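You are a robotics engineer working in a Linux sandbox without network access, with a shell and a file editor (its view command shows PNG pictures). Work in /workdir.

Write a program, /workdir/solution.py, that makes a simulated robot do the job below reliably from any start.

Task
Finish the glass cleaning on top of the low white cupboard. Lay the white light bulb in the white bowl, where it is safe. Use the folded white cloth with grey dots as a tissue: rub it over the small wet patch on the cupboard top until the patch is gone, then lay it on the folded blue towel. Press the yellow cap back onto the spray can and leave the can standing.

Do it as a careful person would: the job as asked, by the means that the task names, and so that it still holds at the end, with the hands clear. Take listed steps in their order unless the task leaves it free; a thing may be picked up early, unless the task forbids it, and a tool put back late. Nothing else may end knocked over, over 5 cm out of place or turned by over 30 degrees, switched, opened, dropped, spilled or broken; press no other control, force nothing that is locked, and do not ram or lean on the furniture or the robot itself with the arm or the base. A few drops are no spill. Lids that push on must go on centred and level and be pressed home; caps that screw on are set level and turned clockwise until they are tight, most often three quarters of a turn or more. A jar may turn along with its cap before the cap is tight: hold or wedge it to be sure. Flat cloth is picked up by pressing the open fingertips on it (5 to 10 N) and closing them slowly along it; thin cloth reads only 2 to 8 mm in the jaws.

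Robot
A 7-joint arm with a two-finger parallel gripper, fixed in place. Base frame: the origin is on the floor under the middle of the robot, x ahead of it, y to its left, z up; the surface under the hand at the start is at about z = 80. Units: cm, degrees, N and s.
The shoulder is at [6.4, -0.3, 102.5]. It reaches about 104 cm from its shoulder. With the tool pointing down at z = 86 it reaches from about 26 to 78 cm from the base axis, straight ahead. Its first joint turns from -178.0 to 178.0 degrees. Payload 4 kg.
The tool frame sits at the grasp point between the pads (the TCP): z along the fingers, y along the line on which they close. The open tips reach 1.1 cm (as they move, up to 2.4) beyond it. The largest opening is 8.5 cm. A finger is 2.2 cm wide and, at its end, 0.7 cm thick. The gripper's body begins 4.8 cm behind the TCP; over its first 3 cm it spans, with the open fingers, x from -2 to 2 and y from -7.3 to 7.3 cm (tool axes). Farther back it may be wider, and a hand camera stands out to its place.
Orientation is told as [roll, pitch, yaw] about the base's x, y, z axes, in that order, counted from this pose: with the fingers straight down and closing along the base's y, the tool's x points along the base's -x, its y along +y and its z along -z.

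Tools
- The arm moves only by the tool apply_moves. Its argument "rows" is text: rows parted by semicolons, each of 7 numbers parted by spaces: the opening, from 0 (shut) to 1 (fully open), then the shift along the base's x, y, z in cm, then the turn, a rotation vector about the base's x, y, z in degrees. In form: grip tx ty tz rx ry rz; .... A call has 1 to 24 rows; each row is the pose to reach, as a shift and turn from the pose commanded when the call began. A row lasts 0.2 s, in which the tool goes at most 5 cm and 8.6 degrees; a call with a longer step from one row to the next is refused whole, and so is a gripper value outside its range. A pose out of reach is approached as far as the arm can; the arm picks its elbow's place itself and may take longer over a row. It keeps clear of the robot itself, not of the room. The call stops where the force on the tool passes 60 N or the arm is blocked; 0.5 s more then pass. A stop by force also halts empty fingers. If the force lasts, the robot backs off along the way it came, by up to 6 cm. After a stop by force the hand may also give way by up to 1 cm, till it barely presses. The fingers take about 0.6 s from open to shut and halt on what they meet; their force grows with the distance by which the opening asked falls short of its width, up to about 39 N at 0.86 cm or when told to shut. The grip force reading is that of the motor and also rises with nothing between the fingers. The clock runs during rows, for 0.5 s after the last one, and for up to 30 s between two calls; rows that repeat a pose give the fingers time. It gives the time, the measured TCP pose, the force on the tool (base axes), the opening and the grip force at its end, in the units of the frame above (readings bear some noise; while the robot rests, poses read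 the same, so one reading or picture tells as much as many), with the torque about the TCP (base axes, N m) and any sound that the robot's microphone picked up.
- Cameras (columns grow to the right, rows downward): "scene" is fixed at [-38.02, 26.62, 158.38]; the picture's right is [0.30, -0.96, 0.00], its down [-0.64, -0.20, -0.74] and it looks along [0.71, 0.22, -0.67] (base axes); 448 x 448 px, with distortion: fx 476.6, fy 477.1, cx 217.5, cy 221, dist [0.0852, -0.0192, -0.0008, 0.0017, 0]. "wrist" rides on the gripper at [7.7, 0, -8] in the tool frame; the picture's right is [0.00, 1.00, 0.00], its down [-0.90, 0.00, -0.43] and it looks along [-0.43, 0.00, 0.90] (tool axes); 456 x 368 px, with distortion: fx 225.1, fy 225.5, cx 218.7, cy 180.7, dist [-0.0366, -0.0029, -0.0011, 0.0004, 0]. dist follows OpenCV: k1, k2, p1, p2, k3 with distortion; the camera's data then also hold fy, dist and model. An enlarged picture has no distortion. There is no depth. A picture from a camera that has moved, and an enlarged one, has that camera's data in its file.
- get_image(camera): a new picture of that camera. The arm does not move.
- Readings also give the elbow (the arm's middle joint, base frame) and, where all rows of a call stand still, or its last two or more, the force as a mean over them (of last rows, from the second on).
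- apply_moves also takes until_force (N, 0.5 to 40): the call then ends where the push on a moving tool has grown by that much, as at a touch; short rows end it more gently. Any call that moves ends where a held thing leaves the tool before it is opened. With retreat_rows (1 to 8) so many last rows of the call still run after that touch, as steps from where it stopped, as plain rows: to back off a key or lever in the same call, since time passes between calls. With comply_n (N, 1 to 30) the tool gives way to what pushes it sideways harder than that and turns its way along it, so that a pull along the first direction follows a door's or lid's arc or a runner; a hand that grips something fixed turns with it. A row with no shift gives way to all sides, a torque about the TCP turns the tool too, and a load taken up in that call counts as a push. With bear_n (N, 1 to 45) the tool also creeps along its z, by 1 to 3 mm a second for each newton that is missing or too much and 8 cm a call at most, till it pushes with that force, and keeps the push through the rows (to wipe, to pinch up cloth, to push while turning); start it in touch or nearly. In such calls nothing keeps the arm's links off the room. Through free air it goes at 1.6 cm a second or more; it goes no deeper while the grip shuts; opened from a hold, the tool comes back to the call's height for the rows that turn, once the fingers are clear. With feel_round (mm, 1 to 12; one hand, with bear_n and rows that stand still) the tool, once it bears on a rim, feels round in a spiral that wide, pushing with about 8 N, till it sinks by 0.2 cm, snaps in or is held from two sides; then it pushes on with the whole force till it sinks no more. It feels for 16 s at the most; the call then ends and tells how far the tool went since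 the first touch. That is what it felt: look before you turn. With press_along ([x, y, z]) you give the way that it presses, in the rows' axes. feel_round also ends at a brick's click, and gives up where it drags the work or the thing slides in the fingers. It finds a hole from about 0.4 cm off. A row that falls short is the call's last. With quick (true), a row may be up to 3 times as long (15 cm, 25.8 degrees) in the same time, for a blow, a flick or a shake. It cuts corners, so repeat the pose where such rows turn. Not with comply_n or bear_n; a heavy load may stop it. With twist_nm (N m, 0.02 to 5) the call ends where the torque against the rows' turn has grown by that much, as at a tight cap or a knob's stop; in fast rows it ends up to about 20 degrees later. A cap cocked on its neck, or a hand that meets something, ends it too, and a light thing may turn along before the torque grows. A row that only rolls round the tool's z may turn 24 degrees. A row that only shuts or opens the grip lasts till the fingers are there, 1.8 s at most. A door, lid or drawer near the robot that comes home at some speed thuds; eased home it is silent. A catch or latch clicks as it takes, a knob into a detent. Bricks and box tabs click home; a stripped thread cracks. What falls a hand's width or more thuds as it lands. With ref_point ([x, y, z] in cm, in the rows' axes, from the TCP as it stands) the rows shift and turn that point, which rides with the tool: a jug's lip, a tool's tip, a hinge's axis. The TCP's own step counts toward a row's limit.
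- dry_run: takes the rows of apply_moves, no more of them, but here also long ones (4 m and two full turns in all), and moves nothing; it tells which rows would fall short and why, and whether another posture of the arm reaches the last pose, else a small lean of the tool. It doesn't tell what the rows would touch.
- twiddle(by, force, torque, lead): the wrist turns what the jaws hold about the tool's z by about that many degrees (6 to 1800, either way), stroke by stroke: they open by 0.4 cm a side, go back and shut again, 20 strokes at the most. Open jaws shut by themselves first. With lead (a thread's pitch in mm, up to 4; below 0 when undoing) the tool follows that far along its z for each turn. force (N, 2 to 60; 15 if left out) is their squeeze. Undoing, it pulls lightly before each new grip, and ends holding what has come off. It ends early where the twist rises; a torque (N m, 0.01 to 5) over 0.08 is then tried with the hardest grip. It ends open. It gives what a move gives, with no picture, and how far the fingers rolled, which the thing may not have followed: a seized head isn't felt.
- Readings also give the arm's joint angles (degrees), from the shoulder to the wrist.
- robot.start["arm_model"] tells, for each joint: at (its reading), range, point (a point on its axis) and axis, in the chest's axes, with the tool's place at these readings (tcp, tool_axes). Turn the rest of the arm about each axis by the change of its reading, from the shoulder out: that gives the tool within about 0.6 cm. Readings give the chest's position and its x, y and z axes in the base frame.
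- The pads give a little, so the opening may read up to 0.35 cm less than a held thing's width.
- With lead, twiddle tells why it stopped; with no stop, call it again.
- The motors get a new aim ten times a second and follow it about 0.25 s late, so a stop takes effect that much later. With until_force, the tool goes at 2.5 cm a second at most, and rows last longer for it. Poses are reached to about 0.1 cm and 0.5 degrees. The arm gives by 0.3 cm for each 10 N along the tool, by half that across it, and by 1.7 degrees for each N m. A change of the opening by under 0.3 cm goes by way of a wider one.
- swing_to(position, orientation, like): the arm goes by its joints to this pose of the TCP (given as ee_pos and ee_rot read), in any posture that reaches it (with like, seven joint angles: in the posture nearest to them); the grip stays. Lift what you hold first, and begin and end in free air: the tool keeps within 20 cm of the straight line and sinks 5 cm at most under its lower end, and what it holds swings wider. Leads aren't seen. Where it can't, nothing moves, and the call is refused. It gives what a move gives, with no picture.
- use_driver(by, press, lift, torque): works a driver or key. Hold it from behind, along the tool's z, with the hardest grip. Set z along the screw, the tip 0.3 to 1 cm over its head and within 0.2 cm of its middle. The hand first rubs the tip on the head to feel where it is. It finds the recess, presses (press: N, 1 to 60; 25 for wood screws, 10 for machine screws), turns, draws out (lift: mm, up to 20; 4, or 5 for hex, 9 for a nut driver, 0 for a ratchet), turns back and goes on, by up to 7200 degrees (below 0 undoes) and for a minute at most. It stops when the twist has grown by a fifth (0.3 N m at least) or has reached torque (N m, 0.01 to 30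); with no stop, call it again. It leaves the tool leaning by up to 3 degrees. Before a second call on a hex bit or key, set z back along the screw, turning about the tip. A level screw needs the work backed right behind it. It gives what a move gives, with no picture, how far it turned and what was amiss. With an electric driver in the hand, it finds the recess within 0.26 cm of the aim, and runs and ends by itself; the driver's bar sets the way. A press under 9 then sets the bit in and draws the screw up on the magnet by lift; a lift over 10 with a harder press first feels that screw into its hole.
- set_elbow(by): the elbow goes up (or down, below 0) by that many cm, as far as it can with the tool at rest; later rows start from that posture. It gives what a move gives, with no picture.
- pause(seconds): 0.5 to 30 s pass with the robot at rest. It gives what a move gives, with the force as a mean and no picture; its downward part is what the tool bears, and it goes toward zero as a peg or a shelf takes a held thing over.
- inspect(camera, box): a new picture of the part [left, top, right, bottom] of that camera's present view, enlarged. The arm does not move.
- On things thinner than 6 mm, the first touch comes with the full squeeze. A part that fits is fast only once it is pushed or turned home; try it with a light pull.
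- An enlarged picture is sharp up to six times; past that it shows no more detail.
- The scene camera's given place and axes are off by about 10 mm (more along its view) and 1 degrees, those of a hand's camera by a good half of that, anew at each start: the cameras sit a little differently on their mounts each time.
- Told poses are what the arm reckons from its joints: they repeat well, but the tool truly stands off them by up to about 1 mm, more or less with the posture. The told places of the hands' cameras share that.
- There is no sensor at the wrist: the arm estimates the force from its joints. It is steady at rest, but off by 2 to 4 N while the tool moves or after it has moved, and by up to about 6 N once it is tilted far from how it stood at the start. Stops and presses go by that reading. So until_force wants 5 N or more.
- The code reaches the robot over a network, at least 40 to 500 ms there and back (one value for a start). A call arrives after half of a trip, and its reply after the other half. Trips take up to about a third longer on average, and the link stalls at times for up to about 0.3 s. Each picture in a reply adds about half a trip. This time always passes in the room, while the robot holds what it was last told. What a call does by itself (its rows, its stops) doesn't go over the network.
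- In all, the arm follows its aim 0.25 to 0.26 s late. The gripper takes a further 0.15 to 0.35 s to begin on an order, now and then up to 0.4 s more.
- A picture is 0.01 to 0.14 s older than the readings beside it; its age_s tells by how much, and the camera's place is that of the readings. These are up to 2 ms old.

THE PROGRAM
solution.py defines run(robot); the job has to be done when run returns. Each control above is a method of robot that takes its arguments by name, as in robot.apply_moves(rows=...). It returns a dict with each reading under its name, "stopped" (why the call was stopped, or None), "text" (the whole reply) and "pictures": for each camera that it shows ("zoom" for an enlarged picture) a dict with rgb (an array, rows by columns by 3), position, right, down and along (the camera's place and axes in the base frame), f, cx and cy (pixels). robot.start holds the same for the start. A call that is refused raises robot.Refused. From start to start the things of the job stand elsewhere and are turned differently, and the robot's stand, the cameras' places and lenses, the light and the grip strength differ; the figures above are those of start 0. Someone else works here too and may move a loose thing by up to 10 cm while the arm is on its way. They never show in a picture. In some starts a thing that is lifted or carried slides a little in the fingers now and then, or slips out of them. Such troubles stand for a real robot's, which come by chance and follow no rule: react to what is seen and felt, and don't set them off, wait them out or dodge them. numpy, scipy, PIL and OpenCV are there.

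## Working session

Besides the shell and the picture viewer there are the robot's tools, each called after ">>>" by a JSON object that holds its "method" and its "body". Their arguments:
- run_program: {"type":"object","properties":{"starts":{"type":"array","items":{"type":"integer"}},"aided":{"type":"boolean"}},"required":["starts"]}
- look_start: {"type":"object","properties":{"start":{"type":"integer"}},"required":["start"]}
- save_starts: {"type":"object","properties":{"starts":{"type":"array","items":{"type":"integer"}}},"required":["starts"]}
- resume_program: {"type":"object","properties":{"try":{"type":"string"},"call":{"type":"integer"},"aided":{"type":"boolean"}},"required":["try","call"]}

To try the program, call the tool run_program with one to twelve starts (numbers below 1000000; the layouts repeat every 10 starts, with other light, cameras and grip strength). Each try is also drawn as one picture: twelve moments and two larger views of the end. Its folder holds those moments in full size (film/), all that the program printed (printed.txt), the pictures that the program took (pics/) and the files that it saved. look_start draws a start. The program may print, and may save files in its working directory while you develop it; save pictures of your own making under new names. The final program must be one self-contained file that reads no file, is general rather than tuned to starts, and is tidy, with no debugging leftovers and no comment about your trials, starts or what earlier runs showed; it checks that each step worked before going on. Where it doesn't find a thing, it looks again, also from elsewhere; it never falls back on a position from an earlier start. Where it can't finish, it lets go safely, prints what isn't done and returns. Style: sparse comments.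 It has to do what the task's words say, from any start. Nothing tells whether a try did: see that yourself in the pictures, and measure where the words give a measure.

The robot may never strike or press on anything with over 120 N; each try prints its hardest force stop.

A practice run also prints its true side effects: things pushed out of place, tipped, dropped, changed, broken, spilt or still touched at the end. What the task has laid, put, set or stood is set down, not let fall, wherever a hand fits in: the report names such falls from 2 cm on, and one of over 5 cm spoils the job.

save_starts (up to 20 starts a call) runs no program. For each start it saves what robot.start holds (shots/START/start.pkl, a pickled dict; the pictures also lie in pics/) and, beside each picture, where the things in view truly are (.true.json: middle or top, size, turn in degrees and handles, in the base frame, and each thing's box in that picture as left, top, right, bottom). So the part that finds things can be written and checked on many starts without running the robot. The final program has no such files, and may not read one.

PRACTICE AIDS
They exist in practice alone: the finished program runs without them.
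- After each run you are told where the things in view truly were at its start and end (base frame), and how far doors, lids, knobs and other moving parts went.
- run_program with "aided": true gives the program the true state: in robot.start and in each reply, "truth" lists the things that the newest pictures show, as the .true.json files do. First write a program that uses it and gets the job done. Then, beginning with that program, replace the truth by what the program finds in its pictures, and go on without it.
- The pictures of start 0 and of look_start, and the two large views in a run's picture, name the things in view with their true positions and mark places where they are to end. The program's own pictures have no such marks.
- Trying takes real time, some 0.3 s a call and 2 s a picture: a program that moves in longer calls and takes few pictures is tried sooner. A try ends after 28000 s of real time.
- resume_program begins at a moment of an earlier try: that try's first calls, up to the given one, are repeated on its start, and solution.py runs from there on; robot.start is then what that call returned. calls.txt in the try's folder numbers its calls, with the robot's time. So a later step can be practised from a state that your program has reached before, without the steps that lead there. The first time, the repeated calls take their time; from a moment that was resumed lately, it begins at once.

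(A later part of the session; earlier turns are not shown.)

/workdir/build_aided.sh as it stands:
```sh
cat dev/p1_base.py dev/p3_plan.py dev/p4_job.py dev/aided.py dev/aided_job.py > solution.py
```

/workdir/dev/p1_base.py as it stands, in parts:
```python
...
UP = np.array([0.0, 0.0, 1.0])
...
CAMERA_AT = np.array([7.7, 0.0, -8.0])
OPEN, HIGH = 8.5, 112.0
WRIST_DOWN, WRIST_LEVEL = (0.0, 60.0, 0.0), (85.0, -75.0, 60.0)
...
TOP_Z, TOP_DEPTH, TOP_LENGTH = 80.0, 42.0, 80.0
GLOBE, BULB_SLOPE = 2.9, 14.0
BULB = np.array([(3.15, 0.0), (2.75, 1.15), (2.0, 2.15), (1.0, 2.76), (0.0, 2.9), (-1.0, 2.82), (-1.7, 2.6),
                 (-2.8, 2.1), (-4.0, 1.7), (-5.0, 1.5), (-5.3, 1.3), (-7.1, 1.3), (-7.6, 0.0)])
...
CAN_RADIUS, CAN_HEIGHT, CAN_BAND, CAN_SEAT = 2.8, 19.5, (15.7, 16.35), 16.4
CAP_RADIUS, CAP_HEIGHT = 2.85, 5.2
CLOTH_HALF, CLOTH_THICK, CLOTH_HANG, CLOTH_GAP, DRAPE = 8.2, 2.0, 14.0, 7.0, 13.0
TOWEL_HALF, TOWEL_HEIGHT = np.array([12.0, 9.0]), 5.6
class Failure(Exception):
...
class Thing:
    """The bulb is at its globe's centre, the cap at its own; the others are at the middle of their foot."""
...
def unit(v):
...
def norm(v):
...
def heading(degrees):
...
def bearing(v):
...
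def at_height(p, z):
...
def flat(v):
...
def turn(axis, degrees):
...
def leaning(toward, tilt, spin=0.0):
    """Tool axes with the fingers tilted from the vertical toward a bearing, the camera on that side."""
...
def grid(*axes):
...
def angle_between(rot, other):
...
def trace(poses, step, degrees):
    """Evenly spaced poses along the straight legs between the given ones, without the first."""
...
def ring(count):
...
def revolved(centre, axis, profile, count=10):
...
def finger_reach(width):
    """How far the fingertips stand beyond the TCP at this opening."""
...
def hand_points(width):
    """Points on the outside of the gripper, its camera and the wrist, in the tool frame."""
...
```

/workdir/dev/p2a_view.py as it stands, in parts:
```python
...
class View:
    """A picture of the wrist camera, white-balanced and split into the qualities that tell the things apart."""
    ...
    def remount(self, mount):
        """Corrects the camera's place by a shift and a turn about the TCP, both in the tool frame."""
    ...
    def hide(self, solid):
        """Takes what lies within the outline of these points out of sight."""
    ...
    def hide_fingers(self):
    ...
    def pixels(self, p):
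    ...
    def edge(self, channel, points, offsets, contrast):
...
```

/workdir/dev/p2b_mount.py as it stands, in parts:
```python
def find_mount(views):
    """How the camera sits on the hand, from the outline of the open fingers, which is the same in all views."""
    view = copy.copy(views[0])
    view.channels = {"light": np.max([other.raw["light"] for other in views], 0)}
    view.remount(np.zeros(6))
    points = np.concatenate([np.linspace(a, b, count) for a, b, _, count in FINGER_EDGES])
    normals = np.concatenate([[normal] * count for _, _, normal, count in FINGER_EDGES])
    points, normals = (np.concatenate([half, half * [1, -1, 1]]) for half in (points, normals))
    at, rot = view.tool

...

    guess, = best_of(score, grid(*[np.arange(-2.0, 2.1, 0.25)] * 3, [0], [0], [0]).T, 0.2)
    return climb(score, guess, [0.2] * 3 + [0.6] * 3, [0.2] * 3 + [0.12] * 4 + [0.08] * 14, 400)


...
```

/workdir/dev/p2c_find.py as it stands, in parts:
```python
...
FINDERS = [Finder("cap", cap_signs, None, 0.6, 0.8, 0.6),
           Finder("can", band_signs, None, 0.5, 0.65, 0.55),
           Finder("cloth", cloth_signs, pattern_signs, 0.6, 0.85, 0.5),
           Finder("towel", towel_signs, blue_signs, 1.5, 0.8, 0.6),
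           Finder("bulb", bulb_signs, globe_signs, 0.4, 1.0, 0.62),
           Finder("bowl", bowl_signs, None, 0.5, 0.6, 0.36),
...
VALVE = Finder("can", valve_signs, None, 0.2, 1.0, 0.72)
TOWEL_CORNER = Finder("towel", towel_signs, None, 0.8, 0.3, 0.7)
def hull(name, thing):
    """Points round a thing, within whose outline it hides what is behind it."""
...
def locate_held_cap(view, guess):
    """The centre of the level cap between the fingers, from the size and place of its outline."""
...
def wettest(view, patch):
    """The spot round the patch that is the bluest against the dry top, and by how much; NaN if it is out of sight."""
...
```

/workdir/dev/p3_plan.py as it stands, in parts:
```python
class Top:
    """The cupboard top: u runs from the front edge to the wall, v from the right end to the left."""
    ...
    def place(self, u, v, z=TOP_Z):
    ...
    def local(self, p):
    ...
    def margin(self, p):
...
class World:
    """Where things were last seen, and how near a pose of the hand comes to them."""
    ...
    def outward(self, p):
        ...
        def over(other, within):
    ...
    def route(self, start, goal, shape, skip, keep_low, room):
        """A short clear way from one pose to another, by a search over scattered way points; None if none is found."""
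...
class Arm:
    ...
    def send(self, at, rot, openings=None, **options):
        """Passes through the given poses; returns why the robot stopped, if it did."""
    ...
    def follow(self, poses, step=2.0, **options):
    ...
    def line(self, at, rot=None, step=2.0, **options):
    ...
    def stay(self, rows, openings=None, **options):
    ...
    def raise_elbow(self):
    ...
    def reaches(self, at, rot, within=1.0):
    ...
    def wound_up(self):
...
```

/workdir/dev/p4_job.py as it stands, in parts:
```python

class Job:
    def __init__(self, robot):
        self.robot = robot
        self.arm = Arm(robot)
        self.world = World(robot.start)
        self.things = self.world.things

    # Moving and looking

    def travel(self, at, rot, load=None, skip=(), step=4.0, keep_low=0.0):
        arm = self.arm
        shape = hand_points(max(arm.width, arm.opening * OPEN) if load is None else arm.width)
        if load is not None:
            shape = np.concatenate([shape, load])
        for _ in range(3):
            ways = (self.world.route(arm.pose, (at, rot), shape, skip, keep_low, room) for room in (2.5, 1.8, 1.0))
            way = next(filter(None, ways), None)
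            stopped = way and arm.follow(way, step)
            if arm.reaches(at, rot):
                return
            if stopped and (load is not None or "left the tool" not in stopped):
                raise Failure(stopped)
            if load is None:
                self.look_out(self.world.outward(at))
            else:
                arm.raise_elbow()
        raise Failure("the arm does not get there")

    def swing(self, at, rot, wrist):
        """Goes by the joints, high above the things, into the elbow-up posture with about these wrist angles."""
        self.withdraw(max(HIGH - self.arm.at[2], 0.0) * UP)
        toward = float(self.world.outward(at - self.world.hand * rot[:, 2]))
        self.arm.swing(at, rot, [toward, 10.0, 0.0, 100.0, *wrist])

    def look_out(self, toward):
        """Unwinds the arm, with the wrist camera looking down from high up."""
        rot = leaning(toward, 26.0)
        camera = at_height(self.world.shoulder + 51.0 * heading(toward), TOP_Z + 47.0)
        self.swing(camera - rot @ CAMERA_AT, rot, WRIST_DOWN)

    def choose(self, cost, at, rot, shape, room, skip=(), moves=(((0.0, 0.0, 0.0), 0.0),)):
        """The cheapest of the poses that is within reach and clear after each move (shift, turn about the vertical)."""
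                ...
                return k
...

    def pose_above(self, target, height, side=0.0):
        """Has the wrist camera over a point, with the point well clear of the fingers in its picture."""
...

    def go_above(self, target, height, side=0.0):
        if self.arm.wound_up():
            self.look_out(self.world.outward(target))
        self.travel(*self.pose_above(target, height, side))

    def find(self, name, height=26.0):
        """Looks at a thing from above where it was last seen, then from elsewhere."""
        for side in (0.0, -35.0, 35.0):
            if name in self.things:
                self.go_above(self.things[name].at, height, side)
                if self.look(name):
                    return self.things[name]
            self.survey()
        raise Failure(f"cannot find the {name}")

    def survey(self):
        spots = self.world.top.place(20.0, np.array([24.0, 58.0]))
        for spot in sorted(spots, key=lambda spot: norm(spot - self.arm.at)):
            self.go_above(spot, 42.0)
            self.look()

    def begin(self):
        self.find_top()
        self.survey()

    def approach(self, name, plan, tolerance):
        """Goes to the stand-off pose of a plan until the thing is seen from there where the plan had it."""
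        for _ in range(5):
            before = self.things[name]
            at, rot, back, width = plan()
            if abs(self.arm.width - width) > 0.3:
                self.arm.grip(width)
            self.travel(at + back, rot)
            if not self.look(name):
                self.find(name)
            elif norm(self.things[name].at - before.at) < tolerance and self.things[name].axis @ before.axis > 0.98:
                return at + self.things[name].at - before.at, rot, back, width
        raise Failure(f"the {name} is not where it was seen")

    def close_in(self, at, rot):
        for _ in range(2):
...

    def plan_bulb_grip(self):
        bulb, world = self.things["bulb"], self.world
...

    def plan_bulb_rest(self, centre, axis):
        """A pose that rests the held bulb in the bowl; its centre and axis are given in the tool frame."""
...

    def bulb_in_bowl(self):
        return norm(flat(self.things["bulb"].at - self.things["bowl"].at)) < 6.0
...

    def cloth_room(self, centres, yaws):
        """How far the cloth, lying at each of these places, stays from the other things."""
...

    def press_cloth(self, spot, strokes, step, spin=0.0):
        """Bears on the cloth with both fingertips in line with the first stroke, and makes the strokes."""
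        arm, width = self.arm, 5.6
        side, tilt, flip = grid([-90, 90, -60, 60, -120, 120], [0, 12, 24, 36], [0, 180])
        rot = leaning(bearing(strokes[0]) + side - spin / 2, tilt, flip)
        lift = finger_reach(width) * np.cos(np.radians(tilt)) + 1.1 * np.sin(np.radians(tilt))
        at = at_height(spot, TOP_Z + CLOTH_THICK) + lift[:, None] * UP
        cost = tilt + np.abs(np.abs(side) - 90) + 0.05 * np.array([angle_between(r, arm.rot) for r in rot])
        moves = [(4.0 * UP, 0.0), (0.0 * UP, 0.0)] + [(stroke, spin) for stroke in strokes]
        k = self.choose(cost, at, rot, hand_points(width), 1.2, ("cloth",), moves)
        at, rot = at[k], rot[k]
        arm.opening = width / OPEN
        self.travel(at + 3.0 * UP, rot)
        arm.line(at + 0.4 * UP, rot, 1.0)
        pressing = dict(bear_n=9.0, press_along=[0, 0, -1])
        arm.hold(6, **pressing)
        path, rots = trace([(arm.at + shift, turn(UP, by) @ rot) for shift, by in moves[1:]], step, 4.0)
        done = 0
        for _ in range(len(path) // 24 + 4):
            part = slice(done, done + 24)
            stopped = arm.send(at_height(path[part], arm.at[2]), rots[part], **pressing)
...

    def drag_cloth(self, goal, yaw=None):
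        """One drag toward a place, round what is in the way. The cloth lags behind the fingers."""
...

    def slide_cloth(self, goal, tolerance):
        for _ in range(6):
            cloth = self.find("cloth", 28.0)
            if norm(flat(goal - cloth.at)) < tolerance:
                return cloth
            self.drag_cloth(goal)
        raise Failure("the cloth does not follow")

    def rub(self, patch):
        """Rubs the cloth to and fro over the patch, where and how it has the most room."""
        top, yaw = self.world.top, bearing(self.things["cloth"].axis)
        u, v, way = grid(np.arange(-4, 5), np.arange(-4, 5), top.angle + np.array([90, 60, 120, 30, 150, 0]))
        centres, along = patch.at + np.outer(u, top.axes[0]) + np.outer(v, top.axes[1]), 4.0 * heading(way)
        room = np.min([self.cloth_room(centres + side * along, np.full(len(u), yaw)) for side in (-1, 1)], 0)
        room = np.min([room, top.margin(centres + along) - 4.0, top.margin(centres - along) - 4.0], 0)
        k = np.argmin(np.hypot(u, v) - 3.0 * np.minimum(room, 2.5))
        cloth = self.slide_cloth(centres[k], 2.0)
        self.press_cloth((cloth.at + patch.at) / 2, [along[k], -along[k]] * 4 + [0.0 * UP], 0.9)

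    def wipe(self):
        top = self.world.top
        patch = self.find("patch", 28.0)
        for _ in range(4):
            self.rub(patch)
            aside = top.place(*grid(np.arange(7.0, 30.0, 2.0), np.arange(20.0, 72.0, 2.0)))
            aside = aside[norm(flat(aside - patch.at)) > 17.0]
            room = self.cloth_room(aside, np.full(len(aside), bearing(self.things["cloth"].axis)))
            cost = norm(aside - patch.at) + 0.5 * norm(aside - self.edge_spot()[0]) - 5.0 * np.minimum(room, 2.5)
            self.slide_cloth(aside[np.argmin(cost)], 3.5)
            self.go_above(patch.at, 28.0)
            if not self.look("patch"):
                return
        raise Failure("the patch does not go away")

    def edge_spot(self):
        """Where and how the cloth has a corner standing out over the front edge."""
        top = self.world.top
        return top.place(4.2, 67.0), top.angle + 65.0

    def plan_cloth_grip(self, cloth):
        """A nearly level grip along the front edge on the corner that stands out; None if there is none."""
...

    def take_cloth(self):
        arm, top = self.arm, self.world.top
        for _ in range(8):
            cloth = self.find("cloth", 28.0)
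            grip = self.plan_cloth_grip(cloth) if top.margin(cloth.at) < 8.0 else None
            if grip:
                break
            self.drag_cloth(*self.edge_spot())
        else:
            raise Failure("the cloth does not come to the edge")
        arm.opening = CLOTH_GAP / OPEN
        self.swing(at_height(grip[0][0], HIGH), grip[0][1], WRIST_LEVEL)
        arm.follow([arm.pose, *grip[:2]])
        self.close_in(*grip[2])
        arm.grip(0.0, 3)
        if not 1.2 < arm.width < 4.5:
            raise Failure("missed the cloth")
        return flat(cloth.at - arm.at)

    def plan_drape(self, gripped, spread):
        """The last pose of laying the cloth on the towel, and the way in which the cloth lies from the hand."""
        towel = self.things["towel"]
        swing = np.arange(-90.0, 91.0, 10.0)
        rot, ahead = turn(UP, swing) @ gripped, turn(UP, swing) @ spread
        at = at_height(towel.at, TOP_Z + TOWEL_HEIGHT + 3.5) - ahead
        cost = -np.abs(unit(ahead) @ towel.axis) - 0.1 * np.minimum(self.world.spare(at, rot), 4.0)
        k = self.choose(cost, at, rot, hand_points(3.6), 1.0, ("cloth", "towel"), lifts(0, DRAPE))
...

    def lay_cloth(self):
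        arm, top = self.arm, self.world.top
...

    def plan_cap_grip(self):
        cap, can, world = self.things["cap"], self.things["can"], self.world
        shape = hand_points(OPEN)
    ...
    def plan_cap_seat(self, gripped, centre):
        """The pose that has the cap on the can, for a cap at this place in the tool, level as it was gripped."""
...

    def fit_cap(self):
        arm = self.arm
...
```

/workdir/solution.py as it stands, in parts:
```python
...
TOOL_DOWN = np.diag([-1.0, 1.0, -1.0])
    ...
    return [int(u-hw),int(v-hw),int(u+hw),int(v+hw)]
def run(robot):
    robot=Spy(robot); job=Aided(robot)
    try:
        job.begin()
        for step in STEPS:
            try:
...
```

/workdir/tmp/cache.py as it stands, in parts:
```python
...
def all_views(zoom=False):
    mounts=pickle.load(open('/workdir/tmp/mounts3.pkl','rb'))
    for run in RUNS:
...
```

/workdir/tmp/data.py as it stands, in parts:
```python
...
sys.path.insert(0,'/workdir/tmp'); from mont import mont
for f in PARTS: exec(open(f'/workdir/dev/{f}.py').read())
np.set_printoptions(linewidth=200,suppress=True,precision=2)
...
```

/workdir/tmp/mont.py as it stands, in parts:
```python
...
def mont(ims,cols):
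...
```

```bash
cd /workdir && python3 - <<'E'
s=open('dev/p4_job.py').read()
def part(a,b): return s[s.index(a):s.index(b)]
choose=part('    def choose(','    def go_above(')
bulb_plans=part('    def plan_bulb_grip(','    def bulb_in_bowl(')
cloth_room=part('    def cloth_room(','    def press_cloth(')
drag=part('    def drag_cloth(','    def slide_cloth(')
grip_plan=part('    def plan_cloth_grip(','    def take_cloth(')
drape_plan=part('    def plan_drape(','    def lay_cloth(')
cap_plans=part('    def plan_cap_grip(','    def fit_cap(').replace('cap, can, world = self.things["cap"], self.things["can"], self.world','cap, world = self.things["cap"], self.world')
new='''

class Job:
    def __init__(self, robot):
        self.robot = robot
        self.arm = Arm(robot)
        self.world = World(robot.start)
        self.things = self.world.things
        self.mount = np.zeros(6)
        self.held, self.way_back = None, []
        self.missed = set()
        self.wiped = self.snapped = False

    # Moving

    def travel(self, at, rot, step=4.0):
        arm, loaded = self.arm, self.arm.load is not None
        shape = hand_points(max(arm.width, arm.opening * OPEN))
        if loaded:
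            shape, step = np.concatenate([shape, arm.load]), 2.5
        for _ in range(3):
            ways = (self.world.route(arm.pose, (at, rot), shape, (self.held,), loaded, room) for room in (2.5, 1.8, 1.0))
            way = next(filter(None, ways), None)
            stopped = way and arm.follow(way[1:], step)
            if arm.reaches(at, rot):
                return
            if stopped:
                raise Failure(stopped)
            if loaded:
                arm.raise_elbow()
            else:
                self.look_out(self.world.outward(at))
        raise Failure("the arm does not get there")

    def swing(self, at, rot, wrist):
        """Goes by the joints, high above the things, into the elbow-up posture with about these wrist angles."""
        if self.arm.at[2] < HIGH:
            self.arm.line(at_height(self.arm.at, HIGH))
        toward = float(self.world.outward(at - self.world.hand * rot[:, 2]))
        self.arm.swing(at, rot, [toward, 10.0, 0.0, 100.0, *wrist])

    def look_out(self, toward):
        """Unwinds the arm, with the wrist camera looking down from high up."""
        rot = leaning(toward, 26.0)
        camera = at_height(self.world.shoulder + 51.0 * heading(toward), TOP_Z + 47.0)
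        self.swing(camera - rot @ CAMERA_AT, rot, WRIST_DOWN)

'''+choose+'''    def go_above(self, target, height, side=0.0):
        self.arm.opening = 1.0
        if self.arm.wound_up():
            self.look_out(self.world.outward(target))
        self.travel(*self.pose_above(target, height, side))

    def close_in(self, at, rot):
        for _ in range(2):
            self.arm.line(at, rot, 0.5, until_force=8.0)
            if self.arm.reaches(at, rot, 0.4):
                return
        if not self.arm.reaches(at, rot, 0.8):
            raise Failure("the hand met something")

    def lower(self, at, rot):
        """Goes down gently till the held thing touches, or a little past the place where it should."""
        for _ in range(3):
            self.arm.line(at - 1.2 * UP, rot, 0.3, until_force=5.0)
            if self.arm.at[2] < at[2] + 1.5:
                return
        raise Failure(f"something is in the way of the {self.held}")

    def hold(self, name, widths, load, way_back):
        if not widths[0] < self.arm.width < widths[1]:
            raise Failure(f"missed the {name}")
        self.held, self.arm.load, self.way_back = name, load, way_back

    def let_go(self, width, rows=1):
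        self.held = None
        self.arm.grip(width, rows)

    def recover(self):
        """Puts back what the hand holds and takes the open hand away."""
        arm = self.arm
        try:
            if arm.load is not None:
                self.travel(*self.way_back[0])
                arm.follow(self.way_back[1:], 0.5, until_force=6.0)
        except Failure:
            if arm.load is not None:
                self.let_down()
        self.let_go(max(arm.width + 1.4, arm.opening * OPEN))
        if arm.at[2] < TOP_Z + CAN_HEIGHT + 6.0:
            arm.line(arm.at - 5.0 * arm.rot[:, 2] + 2.0 * UP, step=0.5, until_force=12.0)

    def let_down(self):
        self.arm.load = None
        self.arm.line(at_height(self.arm.at, TOP_Z + 2.0), step=0.5, until_force=5.0)

    # Looking

    def view(self):
        view = View(self.robot.get_image(camera="wrist")["pictures"]["wrist"], self.arm)
        view.remount(self.mount)
        return view

    def scan(self, views, wanted=None):
        """Notes where the views show the things, and returns their names. With none wanted, all are searched for."""
        arm, seen = self.arm, set()
        for view in views:
            view.hide_fingers()
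            if arm.load is not None:
                view.hide(arm.at + arm.load @ arm.rot.T)
        for finder in FINDERS:
            name = finder.name
            if name == self.held:
                continue
            if (name not in ("bulb", "patch") or wanted in (None, name)) and self.spot(views, finder, wanted is None):
                seen.add(name)
            if name in self.things and name != "patch":
                for view in views:
                    view.hide(hull(name, self.things[name]))
        return seen

    def spot(self, views, finder, anywhere=False):
        """Searches near a thing's last place, where less evidence will do, and then maybe all over the top."""
        last = self.things.get(finder.name)
        for near in [last] * bool(last) + [None] * anywhere:
            thing, quality = max((locate(view, self.world, finder, near) for view in views), key=lambda fit: fit[1])
            if quality > finder.least - 0.12 * bool(last and norm(thing.at - last.at) < 1.5):
                self.things[finder.name] = thing
                return True
        return False

    def look(self, name):
        return name in self.scan([self.view()], name)

    def survey_views(self, side=0.0):
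        spots = self.world.top.place(np.array([22.0, 17.0, 30.0]), np.array([22.0, 52.0, 66.0]))
        views = []
        for spot in spots[::1 if norm(spots[0] - self.arm.at) < norm(spots[-1] - self.arm.at) else -1]:
            self.go_above(spot, 42.0, side)
            views.append(self.view())
        return views

    def find_top(self):
        """Finds the cupboard top, the camera's seat on the hand and the things."""
        world, scene = self.world, self.robot.start["pictures"]["scene"]
        ahead = world.outward(scene["position"] + scene["along"] * (TOP_Z - scene["position"][2]) / scene["along"][2])
        for side in (0.0, -20.0, 20.0, -45.0, 45.0):
            self.look_out(ahead + side)
            first = self.view()
            top, quality = find_top([first], world.shoulder)
            if quality > 0.45:
                break
        else:
            raise Failure("cannot find the cupboard top")
        world.top = top
        views = [first, *self.survey_views()]
        self.mount = find_mount(views)
        for view in views:
            view.remount(self.mount)
            view.hide_fingers()
        world.top = find_top(views, world.shoulder)[0]
        self.scan(views)
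        for side in (-30.0, 30.0):
            if len(self.things) < len(FINDERS):
                self.scan(self.survey_views(side))

    def find(self, name, height=28.0):
        """Looks at a thing from above where it was last seen, then from elsewhere."""
        for side in (0.0, -35.0, 35.0):
            if side or name not in self.things:
                self.scan(self.survey_views(side / 2))
            if name in self.things:
                self.go_above(self.things[name].at, height, side)
                if self.look(name):
                    return self.things[name]
        raise Failure(f"cannot find the {name}")

    def approach(self, name, plan):
        """Goes to the stand-off pose of a plan until the thing is seen to be where the plan had it."""
        def unmoved():
            return norm(self.things[name].at - before.at) < 0.6 and self.things[name].axis @ before.axis > 0.95

        hidden = False
        for _ in range(5):
            before = self.things[name]
            at, rot, back, width = plan()
            if abs(self.arm.width - width) > 0.3:
                self.arm.grip(width)
            self.travel(at + back, rot)
            if not (self.look(name) or hidden):
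                self.find(name, 22.0)
                hidden = unmoved()
            elif unmoved():
                return at + self.things[name].at - before.at, rot, back
        raise Failure(f"the {name} is not where it was seen")

    def bring(self, name, stand_off, sighted):
        """Carries the held thing toward another till that is seen in its place, or has been found there twice over."""
        for _ in range(4):
            before = self.things[name]
            self.travel(*stand_off())
            if not sighted() and name not in self.missed:
                self.missed.add(name)
                break
            if norm(self.things[name].at - before.at) < 1.5:
                return
        raise Failure(f"the {name} is not where it was seen")

    def rests_on(self, name, other, within):
        return (name in self.things and other in self.things
                and norm(flat(self.things[name].at - self.things[other].at)) < within)

    # The bulb

'''+bulb_plans+'''    def bulb_stowed(self):
        return self.rests_on("bulb", "bowl", 6.0)

    def stow_bulb(self):
        arm = self.arm
        if "bowl" in self.missed or "bowl" not in self.things:
            self.find("bowl")
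        self.find("bulb", 22.0)
        if self.bulb_stowed():
            return
        at, rot, back = self.approach("bulb", self.plan_bulb_grip)
        arm.line(at + 0.4 * back, rot)
        self.close_in(at, rot)
        arm.grip(2 * GLOBE - 0.9, 3)
        centre, axis = (self.things["bulb"].at - arm.at) @ arm.rot * [1, 0, 1], self.things["bulb"].axis @ arm.rot
        lifted = arm.at + 1.5 * UP + 0.1 * back, rot
        self.hold("bulb", (5.3, 6.2), revolved(centre, axis, BULB), [lifted, arm.pose])
        arm.line(*lifted, 0.7)

        def above_bowl():
            at, rot = self.plan_bulb_rest(centre, axis)
            return at + 9.0 * UP, rot

        self.bring("bowl", above_bowl, lambda: self.look("bowl"))
        at, rot = self.plan_bulb_rest(centre, axis)
        arm.follow([(at + 9.0 * UP, rot), (at + 3.5 * UP, rot)])
        self.lower(at, rot)
        self.let_go(7.2, 2)
        self.things["bulb"] = Thing(arm.at + arm.rot @ centre, arm.rot @ axis)
        arm.line(arm.at + 9.0 * UP)
        self.find("bulb", 22.0)

    # The cloth

'''+cloth_room+'''    def press_cloth(self, spot, strokes, step, spin=0.0):
        """Bears on the cloth with both fingertips in line with the first stroke, and makes the strokes."""
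        arm, width = self.arm, 5.6
        side, tilt, flip = grid([-90, 90, -60, 60, -120, 120], [0, 12, 24, 36], [0, 180])
        rot = leaning(bearing(strokes[0]) + side - spin / 2, tilt, flip)
        lift = CLOTH_THICK + finger_reach(width) * np.cos(np.radians(tilt)) + 1.1 * np.sin(np.radians(tilt))
        at = spot + lift[:, None] * UP
        cost = tilt + np.abs(np.abs(side) - 90) + 0.05 * np.array([angle_between(r, arm.rot) for r in rot])
        moves = [(4.0 * UP, 0.0), (0.0 * UP, 0.0)] + [(stroke, spin) for stroke in strokes]
        k = self.choose(cost, at, rot, hand_points(width), 1.2, ("cloth",), moves)
        at, rot = at[k], rot[k]
        arm.opening = width / OPEN
        self.travel(at + 3.0 * UP, rot)
        arm.line(at + 0.4 * UP, rot, 1.0)
        pressing = dict(bear_n=9.0, press_along=[0, 0, -1])
        arm.stay(6, **pressing)
        arm.send(*trace([(arm.at + shift, turn(UP, by) @ rot) for shift, by in moves[1:]], step, 4.0), **pressing)
        arm.line(arm.at + 4.0 * UP)

'''+drag+'''    def slide_cloth(self, goal, tolerance):
        for _ in range(6):
            cloth = self.find("cloth")
            if norm(flat(goal - cloth.at)) < tolerance:
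                return cloth
            self.drag_cloth(goal)
        raise Failure("the cloth does not follow")

    def uncover(self, spot):
        aside = self.world.top.place(*grid(np.arange(7.0, 30.0, 2.0), np.arange(20.0, 72.0, 2.0)))
        aside = aside[norm(flat(aside - spot)) > 17.0]
        room = self.cloth_room(aside, np.full(len(aside), bearing(self.things["cloth"].axis)))
        cost = norm(aside - spot) + 0.5 * norm(aside - self.edge_spot()[0]) - 5.0 * np.minimum(room, 2.5)
        self.slide_cloth(aside[np.argmin(cost)], 3.5)

    def rub(self, spot):
        """Rubs the cloth to and fro over a spot, where and how it has the most room."""
        top, yaw = self.world.top, bearing(self.things["cloth"].axis)
        u, v, way = grid(np.arange(-4, 5), np.arange(-4, 5), top.angle + np.array([90, 60, 120, 30, 150, 0]))
        centres, along = spot + np.outer(u, top.axes[0]) + np.outer(v, top.axes[1]), 4.0 * heading(way)
        room = np.min([self.cloth_room(centres + side * along, np.full(len(u), yaw)) for side in (-1, 1)], 0)
        room = np.min([room, top.margin(centres + along) - 4.0, top.margin(centres - along) - 4.0], 0)
        k = np.argmin(np.hypot(u, v) - 3.0 * np.minimum(room, 2.5))
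        cloth = self.slide_cloth(centres[k], 2.0)
        self.press_cloth((cloth.at + spot) / 2, [along[k], -along[k]] * 4 + [0.0 * UP], 0.9)

    def still_wet(self, patch):
        """A spot of the patch that is still wet, or None."""
        for side in (0.0, 35.0, -35.0):
            self.go_above(patch.at, 28.0, side)
            view = self.view()
            self.scan([view], "cloth")
            spot, tint = wettest(view, patch)
            if np.isfinite(tint):
                return spot if tint > 0.02 else None
        raise Failure("the patch is out of sight")

    def wipe(self):
        if "patch" not in self.things:
            self.uncover(self.find("cloth").at)
            self.find("patch")
        elif "cloth" not in self.things:
            self.find("cloth")
        spot = patch = self.things["patch"]
        for _ in range(3):
            self.rub(spot.at)
            self.uncover(patch.at)
            spot = self.still_wet(patch)
            if spot is None:
                self.wiped = True
                return

    def edge_spot(self):
        """Where and how the cloth has a corner standing out over the front edge."""
        top = self.world.top
        return top.place(4.6, 67.0), top.angle + 65.0

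'''+grip_plan+'''    def take_cloth(self):
        """Slides the cloth to the front edge, grips it there and lifts it; returns how it lay from the hand."""
        arm, top = self.arm, self.world.top
        for _ in range(8):
            cloth = self.find("cloth")
            grip = self.plan_cloth_grip(cloth) if top.margin(cloth.at) < 8.0 else None
            if grip:
                break
            self.drag_cloth(*self.edge_spot())
        else:
            raise Failure("the cloth does not come to the edge")
        arm.opening = CLOTH_GAP / OPEN
        self.swing(at_height(grip[0][0], HIGH), grip[0][1], WRIST_LEVEL)
        arm.follow(grip[:2])
        self.close_in(*grip[2])
        arm.grip(0.0, 3)
        spread = flat(cloth.at - arm.at)
        inward = unit(spread)
        hanging = grid([-2, 4, 10], [-9, -4, 0, 4, 9], [0, -7, -CLOTH_HANG]).T
        rise = [(arm.at + shift, arm.rot) for shift in (5.0 * UP + inward, (CLOTH_HANG + 2.0) * UP + 7.0 * top.axes[0])]
        self.hold("cloth", (1.2, 4.5), hanging @ np.array([inward, np.cross(UP, inward), UP]) @ arm.rot,
                  [*rise[::-1], arm.pose])
        arm.follow(rise, 1.5)
        return spread

'''+drape_plan+'''    def cloth_laid(self):
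        return self.rests_on("cloth", "towel", 5.0)

    def lay_cloth(self):
        arm = self.arm
        self.find("towel", 32.0)
        if self.cloth_laid():
            return
        spread, gripped = self.take_cloth(), arm.rot

        def above_towel():
            at, rot, ahead = self.plan_drape(gripped, spread)
            return at + DRAPE * UP + 7.0 * ahead, rot

        def sighted():
            view = self.view()
            return "towel" in self.scan([copy.copy(view)], "towel") or self.spot_corner(view)

        self.bring("towel", above_towel, sighted)
        at, rot, ahead = self.plan_drape(gripped, spread)
        arm.follow([(at + 8.0 * UP + 6.5 * ahead, rot), (at + 1.0 * UP, rot)], 1.0)
        self.lower(at, rot)
        arm.line(arm.at + 0.8 * UP)
        self.let_go(3.6)
        self.things["cloth"] = Thing(self.things["towel"].at + TOWEL_HEIGHT * UP, ahead)
        away = arm.at - 7.0 * unit(ahead + flat(rot[:, 2])) + UP
        arm.follow([(away, rot), (away + 6.0 * UP, rot)])
        self.find("cloth")

    def spot_corner(self, view):
        view.hide_fingers()
        view.hide(self.arm.at + self.arm.load @ self.arm.rot.T)
        return self.spot([view], TOWEL_CORNER)

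    # The cap

'''+cap_plans+'''    def cap_fitted(self):
        return self.snapped and self.rests_on("cap", "can", 1.5)

    def fit_cap(self):
        arm = self.arm
        if "can" in self.missed or "can" not in self.things:
            self.find("can", 36.0)
        self.find("cap", 22.0)
        at, rot, back = self.approach("cap", self.plan_cap_grip)
        arm.line(at + 0.3 * back, rot)
        self.close_in(at, rot)
        arm.grip(2 * CAP_RADIUS - 1.1, 2)
        gripped, centre = arm.rot, (self.things["cap"].at - arm.at) @ arm.rot * [1, 0, 1]
        lifted = arm.at + 4.0 * UP, gripped
        self.hold("cap", (5.2, 6.0), revolved(centre, gripped[2], [(-2.6, CAP_RADIUS), (2.6, CAP_RADIUS)]),
                  [lifted, arm.pose])
        arm.line(*lifted, 1.0)

        def before_can():
            at, rot = self.plan_cap_seat(gripped, centre)
            return at + 5.0 * UP - 7.0 * unit(flat(rot[:, 0])), rot

        def sighted():
            view = self.view()
            seen, quality = locate_held_cap(view, arm.at + arm.rot @ centre)
            if quality > 0.5:
                centre[:] = (seen - arm.at) @ arm.rot
            return self.spot([view], VALVE) or "can" in self.scan([view], "can")

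        self.bring("can", before_can, sighted)
        at, rot = self.plan_cap_seat(gripped, centre)
        arm.follow([(at + 4.5 * UP, rot)])
        arm.line(at + 3.0 * UP, rot, 1.0)
        arm.heard = ""
        arm.line(at - 1.0 * UP, rot, 0.3, until_force=6.0)
        arm.line(arm.at - 2.5 * UP, step=0.15, until_force=15.0)
        self.snapped = "snap" in arm.heard
        if not self.snapped:
            arm.line(at + 4.5 * UP, rot, 1.0)
            raise Failure("the cap did not snap on")
        self.let_go(OPEN)
        self.things["cap"] = Thing(arm.at + arm.rot @ centre)
        arm.line(arm.at + 4.0 * UP - 6.0 * arm.rot[:, 2])
        self.look("cap")

    # The whole

    def attempt(self, step, done, tries=4):
        for _ in range(tries):
            if done():
                return
            try:
                step()
            except (Failure, self.robot.Refused) as trouble:
                print(f"{step.__name__}: {trouble}")
                self.recover()

    def run(self):
        steps = [(self.stow_bulb, self.bulb_stowed, "the bulb is not in the bowl"),
                 (self.wipe, lambda: self.wiped, "the patch is not wiped away"),
                 (self.lay_cloth, self.cloth_laid, "the cloth is not on the towel"),
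                 (self.fit_cap, self.cap_fitted, "the cap is not on the can")]
        self.attempt(self.find_top, lambda: self.things)
        for _ in range(2 if self.things else 0):
            for step, done, _ in steps:
                self.attempt(step, done)
            self.scan(self.survey_views())
            if all(done() for _, done, _ in steps):
                break
        print("; ".join(f"NOT DONE: {what}" for _, done, what in steps if not done()) or "done")
'''
open('dev/p4_job.py','w').write(new)
open('dev/p5_run.py','w').write('''

def run(robot):
    Job(robot).run()
''')
p='dev/p2b_mount.py'; t=open(p).read()
t=t.replace('[0.08] * 14, 400)','[0.08] * 14, 400)[0]'); open(p,'w').write(t)
E
cat > dev/spy.py <<'E'


import pickle, time, traceback, os
NAMES = {'light bulb':'bulb','serving bowl':'bowl','folded cleaning cloth':'cloth','folded hand towel':'towel','furniture polish can':'can','lid':'cap'}
class Spy:
    def __init__(s, robot):
        s.r=robot; s.start=robot.start; s.Refused=robot.Refused; s.log=[]; s.calls=[]; s.tr={}; s.last=robot.start; s.tag=''; s.n=0; s.job=None; s.note(robot.start)
    def note(s, r):
        for t in r.get('truth') or []:
            if t['name'] in NAMES:
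                n=NAMES[t['name']]; o=s.tr.get(n)
                if o and norm(np.array(o['centre'])-t['centre'])>0.6 and norm(np.array(o['centre'])-s.last['ee_pos'])>13 and norm(np.array(t['centre'])-s.last['ee_pos'])>13:
                    print('  MOVED',n,o['centre'],o['yaw'],'->',t['centre'],t['yaw'],t['tilt'],'call',s.n,'hand',s.last['ee_pos'])
                s.tr[n]=t
    def __getattr__(s, name):
        def call(**kw):
            r=getattr(s.r,name)(**kw); s.n+=1
            if 'ee_pos' in r: s.last=r
            s.note(r)
            s.calls.append(dict(n=s.n,name=name,kw=kw,r={k:v for k,v in r.items() if k!='pictures'},tr=dict(s.tr),where=[f.name for f in traceback.extract_stack()[-9:-1]]))
            if r.get('heard') or (r['stopped'] and 'as much as was asked' not in r['stopped'] and not('left the tool' in r['stopped'] and r['gripper_width']>5.5 and r['grip_force']<6)) or any('out of reach' in k for k in r): print('  call',s.n,r.get('heard'),(r['stopped'] or '')[:60],r.get('ee_pos'),r.get('gripper_width'),[v for k,v in r.items() if 'out of reach' in k] or '')
            for pic in r['pictures'].values():
                s.log.append(dict(tag='/'.join(f.name for f in traceback.extract_stack()[-5:-2]),pic=pic,n=s.n,pos=np.array(s.last['ee_pos']),ee_rot=s.last['ee_rot'],w=s.last['gripper_width'],tr=dict(s.tr),truth=r.get('truth'),fits=[]))
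            return r
        return call
    def save(s):
        j=s.job
        pickle.dump(dict(start=s.start,log=s.log,calls=s.calls,mount=j.mount,top=j.world.top and (j.world.top.corner,j.world.top.angle)),open('log.pkl','wb'))
def true_thing(n,t):
    c=np.array(t['centre'])
    if n=='bulb':
        h=heading(t['yaw']); return Thing(c+2.15*h, h*np.cos(np.radians(14))+UP*np.sin(np.radians(14)))
    if n=='cap': return Thing(c)
    if n in('can','bowl'): return Thing(at_height(c,80))
    return Thing(at_height(c,80 if n=='towel' else c[2]-1),heading(t['yaw']))
def true_top(tr):
    A=tr['towel']['yaw']+180; b=np.array(tr['bowl']['centre'])
    return Top(b-33.2*heading(A)-15*heading(A+90),A)
SPY=[None]
_locate=locate
def locate(view,world,finder,near=None):
    th,q=_locate(view,world,finder,near); s=SPY[0]
    if s:
        for l in s.log[::-1]:
            if l['pic'] is view.picture: l['fits'].append((finder.name,finder.signs.__name__,finder.share,near is not None,th.at,th.axis,q)); break
    return th,q
class Dev(Job):
    def spot(self,views,finder,anywhere=False):
        last=self.things.get(finder.name); ok=Job.spot(self,views,finder,anywhere); s=self.robot; n=finder.name
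        if ok:
            th=self.things[n]; err=norm(flat(th.at-true_thing(n,s.tr[n]).at)) if n in s.tr else 0
            jump=last is not None and norm(flat(th.at-last.at))>(5 if n=='cloth' else 2.5)
            if err>{'cloth':2.5,'towel':2}.get(n,1.2) or jump: print('  spot',n,'pic',len(s.log)-1,'err %.1f'%err,'at',self.world.top.local(th.at).round(1),'from',last and self.world.top.local(last.at).round(1))
        return ok
    def look(self,name):
        ok=Job.look(self,name)
        if not ok: print('  not seen',name,'pic',len(self.robot.log)-1,[round(float(f[-1]),2) for f in self.robot.log[-1]['fits'] if f[0]==name])
        return ok
    def attempt(self,step,done,tries=4):
        if done(): return
        t=time.process_time(); Job.attempt(self,step,done,tries); s=self.robot
        print(step.__name__,'ok' if done() else 'FAILED','call',s.n,'pic',len(s.log),'t',s.last['clock'],'cpu %.0f'%(time.process_time()-t))
        if step.__name__=='find_top' and self.things: print('  ',{n:self.world.top.local(t.at)[:2].round(1).tolist() for n,t in self.things.items()})
    def recover(self):
        print('   call',self.robot.n,[f'{f.name}:{f.lineno}' for f in traceback.extract_tb(__import__('sys').exc_info()[2])][1:],self.arm.at,self.arm.width)
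        Job.recover(self)
def run(robot):
    SPY[0]=robot=Spy(robot); robot.job=job=Dev(robot)
    try: job.run()
    finally: robot.save()
E
cat > build_dev.sh <<'E'
cat dev/p1_base.py dev/p2a_view.py dev/p2b_mount.py dev/p2c_find.py dev/p3_plan.py dev/p4_job.py dev/spy.py > solution.py
E
cat > build_final.sh <<'E'
cat dev/p1_base.py dev/p2a_view.py dev/p2b_mount.py dev/p2c_find.py dev/p3_plan.py dev/p4_job.py dev/p5_run.py > solution.py
E
sh build_dev.sh; python3 -m pyflakes solution.py 2>/dev/null | head; python3 -c "exec(open('solution.py').read())"
```

```text
(no output)
```

>>> {"method": "run_program", "body": {"starts": [50,53], "aided": true}}

```text
start 50: the program ran to its end; ended at 362 s after 148 calls; force stops 0; side effects: none; picture: runs/018_start50/film.png
truly, at the start (base frame, cm): light bulb middle [19.3, 75.4, 82.9], turned -150.0 degrees; serving bowl middle [52.5, 39.8, 84.0], turned -135.0 degrees; folded cleaning cloth middle [14.8, 46.1, 81.0], turned 112.0 degrees; folded hand towel middle [33.2, 29.0, 82.7], turned -135.0 degrees; furniture polish can middle [22.7, 64.7, 89.7], turned -100.0 degrees
truly, at the end (base frame, cm): light bulb middle [52.5, 39.7, 83.7], turned -156.0 degrees; serving bowl middle [52.5, 39.8, 84.0], turned -135.0 degrees; folded cleaning cloth middle [32.9, 27.6, 86.5], turned 93.0 degrees; folded hand towel middle [33.2, 29.0, 82.7], turned -135.0 degrees; furniture polish can middle [22.7, 64.7, 89.7], turned -100.0 degrees; lid middle [22.7, 64.7, 99.0], turned -105.0 degrees
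truly, parts that move: left low cupboard door turns from 0 (shut) to 108 (open) degrees: 0 at the start, 0 to 0 on the way, 0 at the end; right low cupboard door turns from 0 (shut) to 108 (open) degrees: 0 at the start, 0 to 0 on the way, 0 at the end
find_top ok call 8 pic 4 t 15.3 cpu 9
   {'cap': [32.8, 36.5], 'can': [29.7, 54.1], 'cloth': [11.0, 46.1], 'towel': [12.0, 20.6], 'bulb': [33.1, 64.6], 'bowl': [33.1, 15.3], 'patch': [14.6, 66.2]}
  spot can pic 4 err 13.9 at [30.4 40.2 80. ] from [29.7 54.1 80. ]
  spot can pic 5 err 0.1 at [29.7 53.9 80. ] from [30.4 40.2 80. ]
stow_bulb ok call 25 pic 8 t 61.3 cpu 7
wipe ok call 63 pic 14 t 149.4 cpu 4
lay_cloth: the towel is not where it was seen
   call 90 ['lay_cloth:1218', 'bring:951'] [ 32.19  28.05 102.05] 2.05
  call 96 None  [-4.07, 45.15, 88.65] 8.53 ['row 3 (row 3: joint 4, 7 at its end (1 is at the shoulder); short by 1.9 cm and 0.0 degrees)']
  MOVED cloth [-3.5, 55.5, 80.5] 119.0 -> [-3.5, 56.6, 80.8] 123.0 0 call 97 hand [38.57, 35.04, 116.49]
  MOVED cloth [32.6, 28.5, 88.4] 90.0 -> [32.9, 27.6, 86.5] 93.0 0 call 121 hand [26.39, 16.64, 97.72]
lay_cloth ok call 125 pic 24 t 324.9 cpu 10
  call 139 snap stopped in row 11: the force on the tool changed by as much  [22.76, 64.72, 99.28] 5.67 
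fit_cap ok call 142 pic 28 t 355.0 cpu 3
done

start 53: the program ran to its end; ended at 548 s after 237 calls; force stops 0; side effects: none; picture: runs/018_start53/film.png
truly, at the start (base frame, cm): light bulb middle [12.2, 77.4, 82.9], turned -47.0 degrees; serving bowl middle [52.5, 46.9, 84.0], turned -135.0 degrees; folded cleaning cloth middle [16.3, 54.4, 81.0], turned -135.0 degrees; folded hand towel middle [33.2, 36.1, 82.7], turned -135.0 degrees; furniture polish can middle [26.4, 64.5, 89.7], turned 141.0 degrees
truly, at the end (base frame, cm): light bulb middle [52.3, 46.9, 83.8], turned -47.0 degrees; serving bowl middle [52.5, 46.9, 84.0], turned -135.0 degrees; folded cleaning cloth middle [33.6, 34.8, 86.5], turned -176.0 degrees; folded hand towel middle [33.2, 36.1, 82.7], turned -135.0 degrees; furniture polish can middle [26.4, 64.7, 89.7], turned 141.0 degrees; lid middle [26.4, 64.7, 99.0], turned -156.0 degrees
truly, parts that move: left low cupboard door turns from 0 (shut) to 108 (open) degrees: 0 at the start, 0 to 0 on the way, 0 at the end; right low cupboard door turns from 0 (shut) to 108 (open) degrees: 0 at the start, 0 to 0 on the way, 0 at the end
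find_top ok call 8 pic 4 t 16.1 cpu 9
   {'cap': [32.8, 36.6], 'can': [27.0, 46.2], 'cloth': [13.0, 46.1], 'towel': [12.1, 21.7], 'bulb': [26.1, 63.3], 'bowl': [33.3, 15.5], 'patch': [14.6, 66.3]}
stow_bulb ok call 25 pic 8 t 63.5 cpu 7
wipe: the patch is out of sight
   call 70 ['wipe:1133', 'still_wet:1121'] [ 1.44 61.32 97.84] 8.52
wipe: the patch is out of sight
   call 117 ['wipe:1133', 'still_wet:1121'] [ 1.53 61.26 97.9 ] 8.52
wipe ok call 165 pic 31 t 362.9 cpu 16
lay_cloth: the towel is not where it was seen
   call 186 ['lay_cloth:1218', 'bring:951'] [ 31.67  34.3  102.06] 2.04
  MOVED cloth [-0.5, 59.1, 81.7] -157.0 -> [-0.5, 59.0, 80.6] -157.0 1 call 192 hand [-0.33, 48.21, 112.01]
  MOVED cloth [33.9, 35.8, 87.9] 180.0 -> [33.6, 34.8, 86.5] -176.0 0 call 210 hand [27.27, 23.63, 97.51]
lay_cloth ok call 214 pic 39 t 509.5 cpu 7
  call 228 snap stopped in row 12: the force on the tool changed by as much  [26.35, 64.66, 99.22] 5.68 
fit_cap ok call 231 pic 43 t 540.1 cpu 2
done
```

```bash
cd /workdir && cat > tmp/lib.py <<'E'
import pickle,sys,glob,time,os,json
from types import SimpleNamespace as NS
sys.path.insert(0,'/workdir/tmp'); from mont import mont
for f in ['p1_base','p2a_view','p2b_mount','p2c_find','p3_plan','p4_job']: exec(open(f'/workdir/dev/{f}.py').read())
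np.set_printoptions(linewidth=200,suppress=True,precision=2)
_s=open('/workdir/dev/spy.py').read(); exec(_s[_s.index('def true_thing'):_s.index('SPY=')])
def arm_of(l): return NS(pose=(np.array(l['pos']),Rotation.from_euler('xyz',l['ee_rot'],degrees=True).as_matrix()@TOOL_DOWN),width=l['w'])
def load(run):
    D=pickle.load(open(glob.glob(f'/workdir/runs/{run}*/log.pkl')[0],'rb')); W=World(D['start']); W.top=Top(*D['top']); D['W']=W
    for l in D['log']: l['things']={n:true_thing(n,t) for n,t in l['tr'].items()}
    return D
def view_of(D,i,fingers=True):
    l=D['log'][i]; v=View(l['pic'],arm_of(l)); v.remount(D['mount'])
    if fingers: v.hide_fingers()
    return v
def bgr(v,gain=1.3): return np.clip(v.picture['rgb'][:,:,::-1]*gain,0,255).astype(np.uint8).copy()
def dots(im,v,p,col=(0,0,255),S=1):
    for x,y in v.pixels(np.reshape(p,(-1,3))): cv2.circle(im,(int(round(((x+.5)*S-.5)*16)),int(round(((y+.5)*S-.5)*16))),14,col,-1,cv2.LINE_AA,4)
E
cat > tmp/fits.py <<'E'
# usage: fits.py out cols run:i,j ...
exec(open('/workdir/tmp/lib.py').read())
ims=[]; LEAST={(f.signs.__name__,f.share):f.least for f in FINDERS+[VALVE,TOWEL_CORNER]}
for a in sys.argv[3:]:
    run,_,idx=a.partition(':'); D=load(run)
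    for i in ([j for x in idx.split(',') for j in (range(int(x.split('-')[0]),int(x.split('-')[-1])+1))] if idx else range(len(D['log']))):
        l=D['log'][i]; v=view_of(D,i); im=bgr(v); y=30
        cv2.putText(im,f"{run.split('start')[-1]}:{i} c{l['n']} {l['tag']}",(5,14),0,0.45,(0,0,255),1)
        for n,sg,share,near,at,axis,q in l['fits']:
            least=LEAST.get((sg,share),0.5)
            if q>least-0.15:
                dots(im,v,hull(n,Thing(at,axis)) if n!='patch' else at+2*ring(12),(0,200,0) if q>least else (0,0,255))
            cv2.putText(im,f"{sg[:-6]} {q:.2f}",(5,y),0,0.4,(0,160,0) if q>least else (0,0,255),1); y+=13
        ims.append(im)
cv2.imwrite(sys.argv[1],mont(ims,int(sys.argv[2])))
E
python3 tmp/fits.py tmp/a.png 4 018_start50:0-7,17,22 018_start53:13-15,30,33,37
```

```text
(no output)
```

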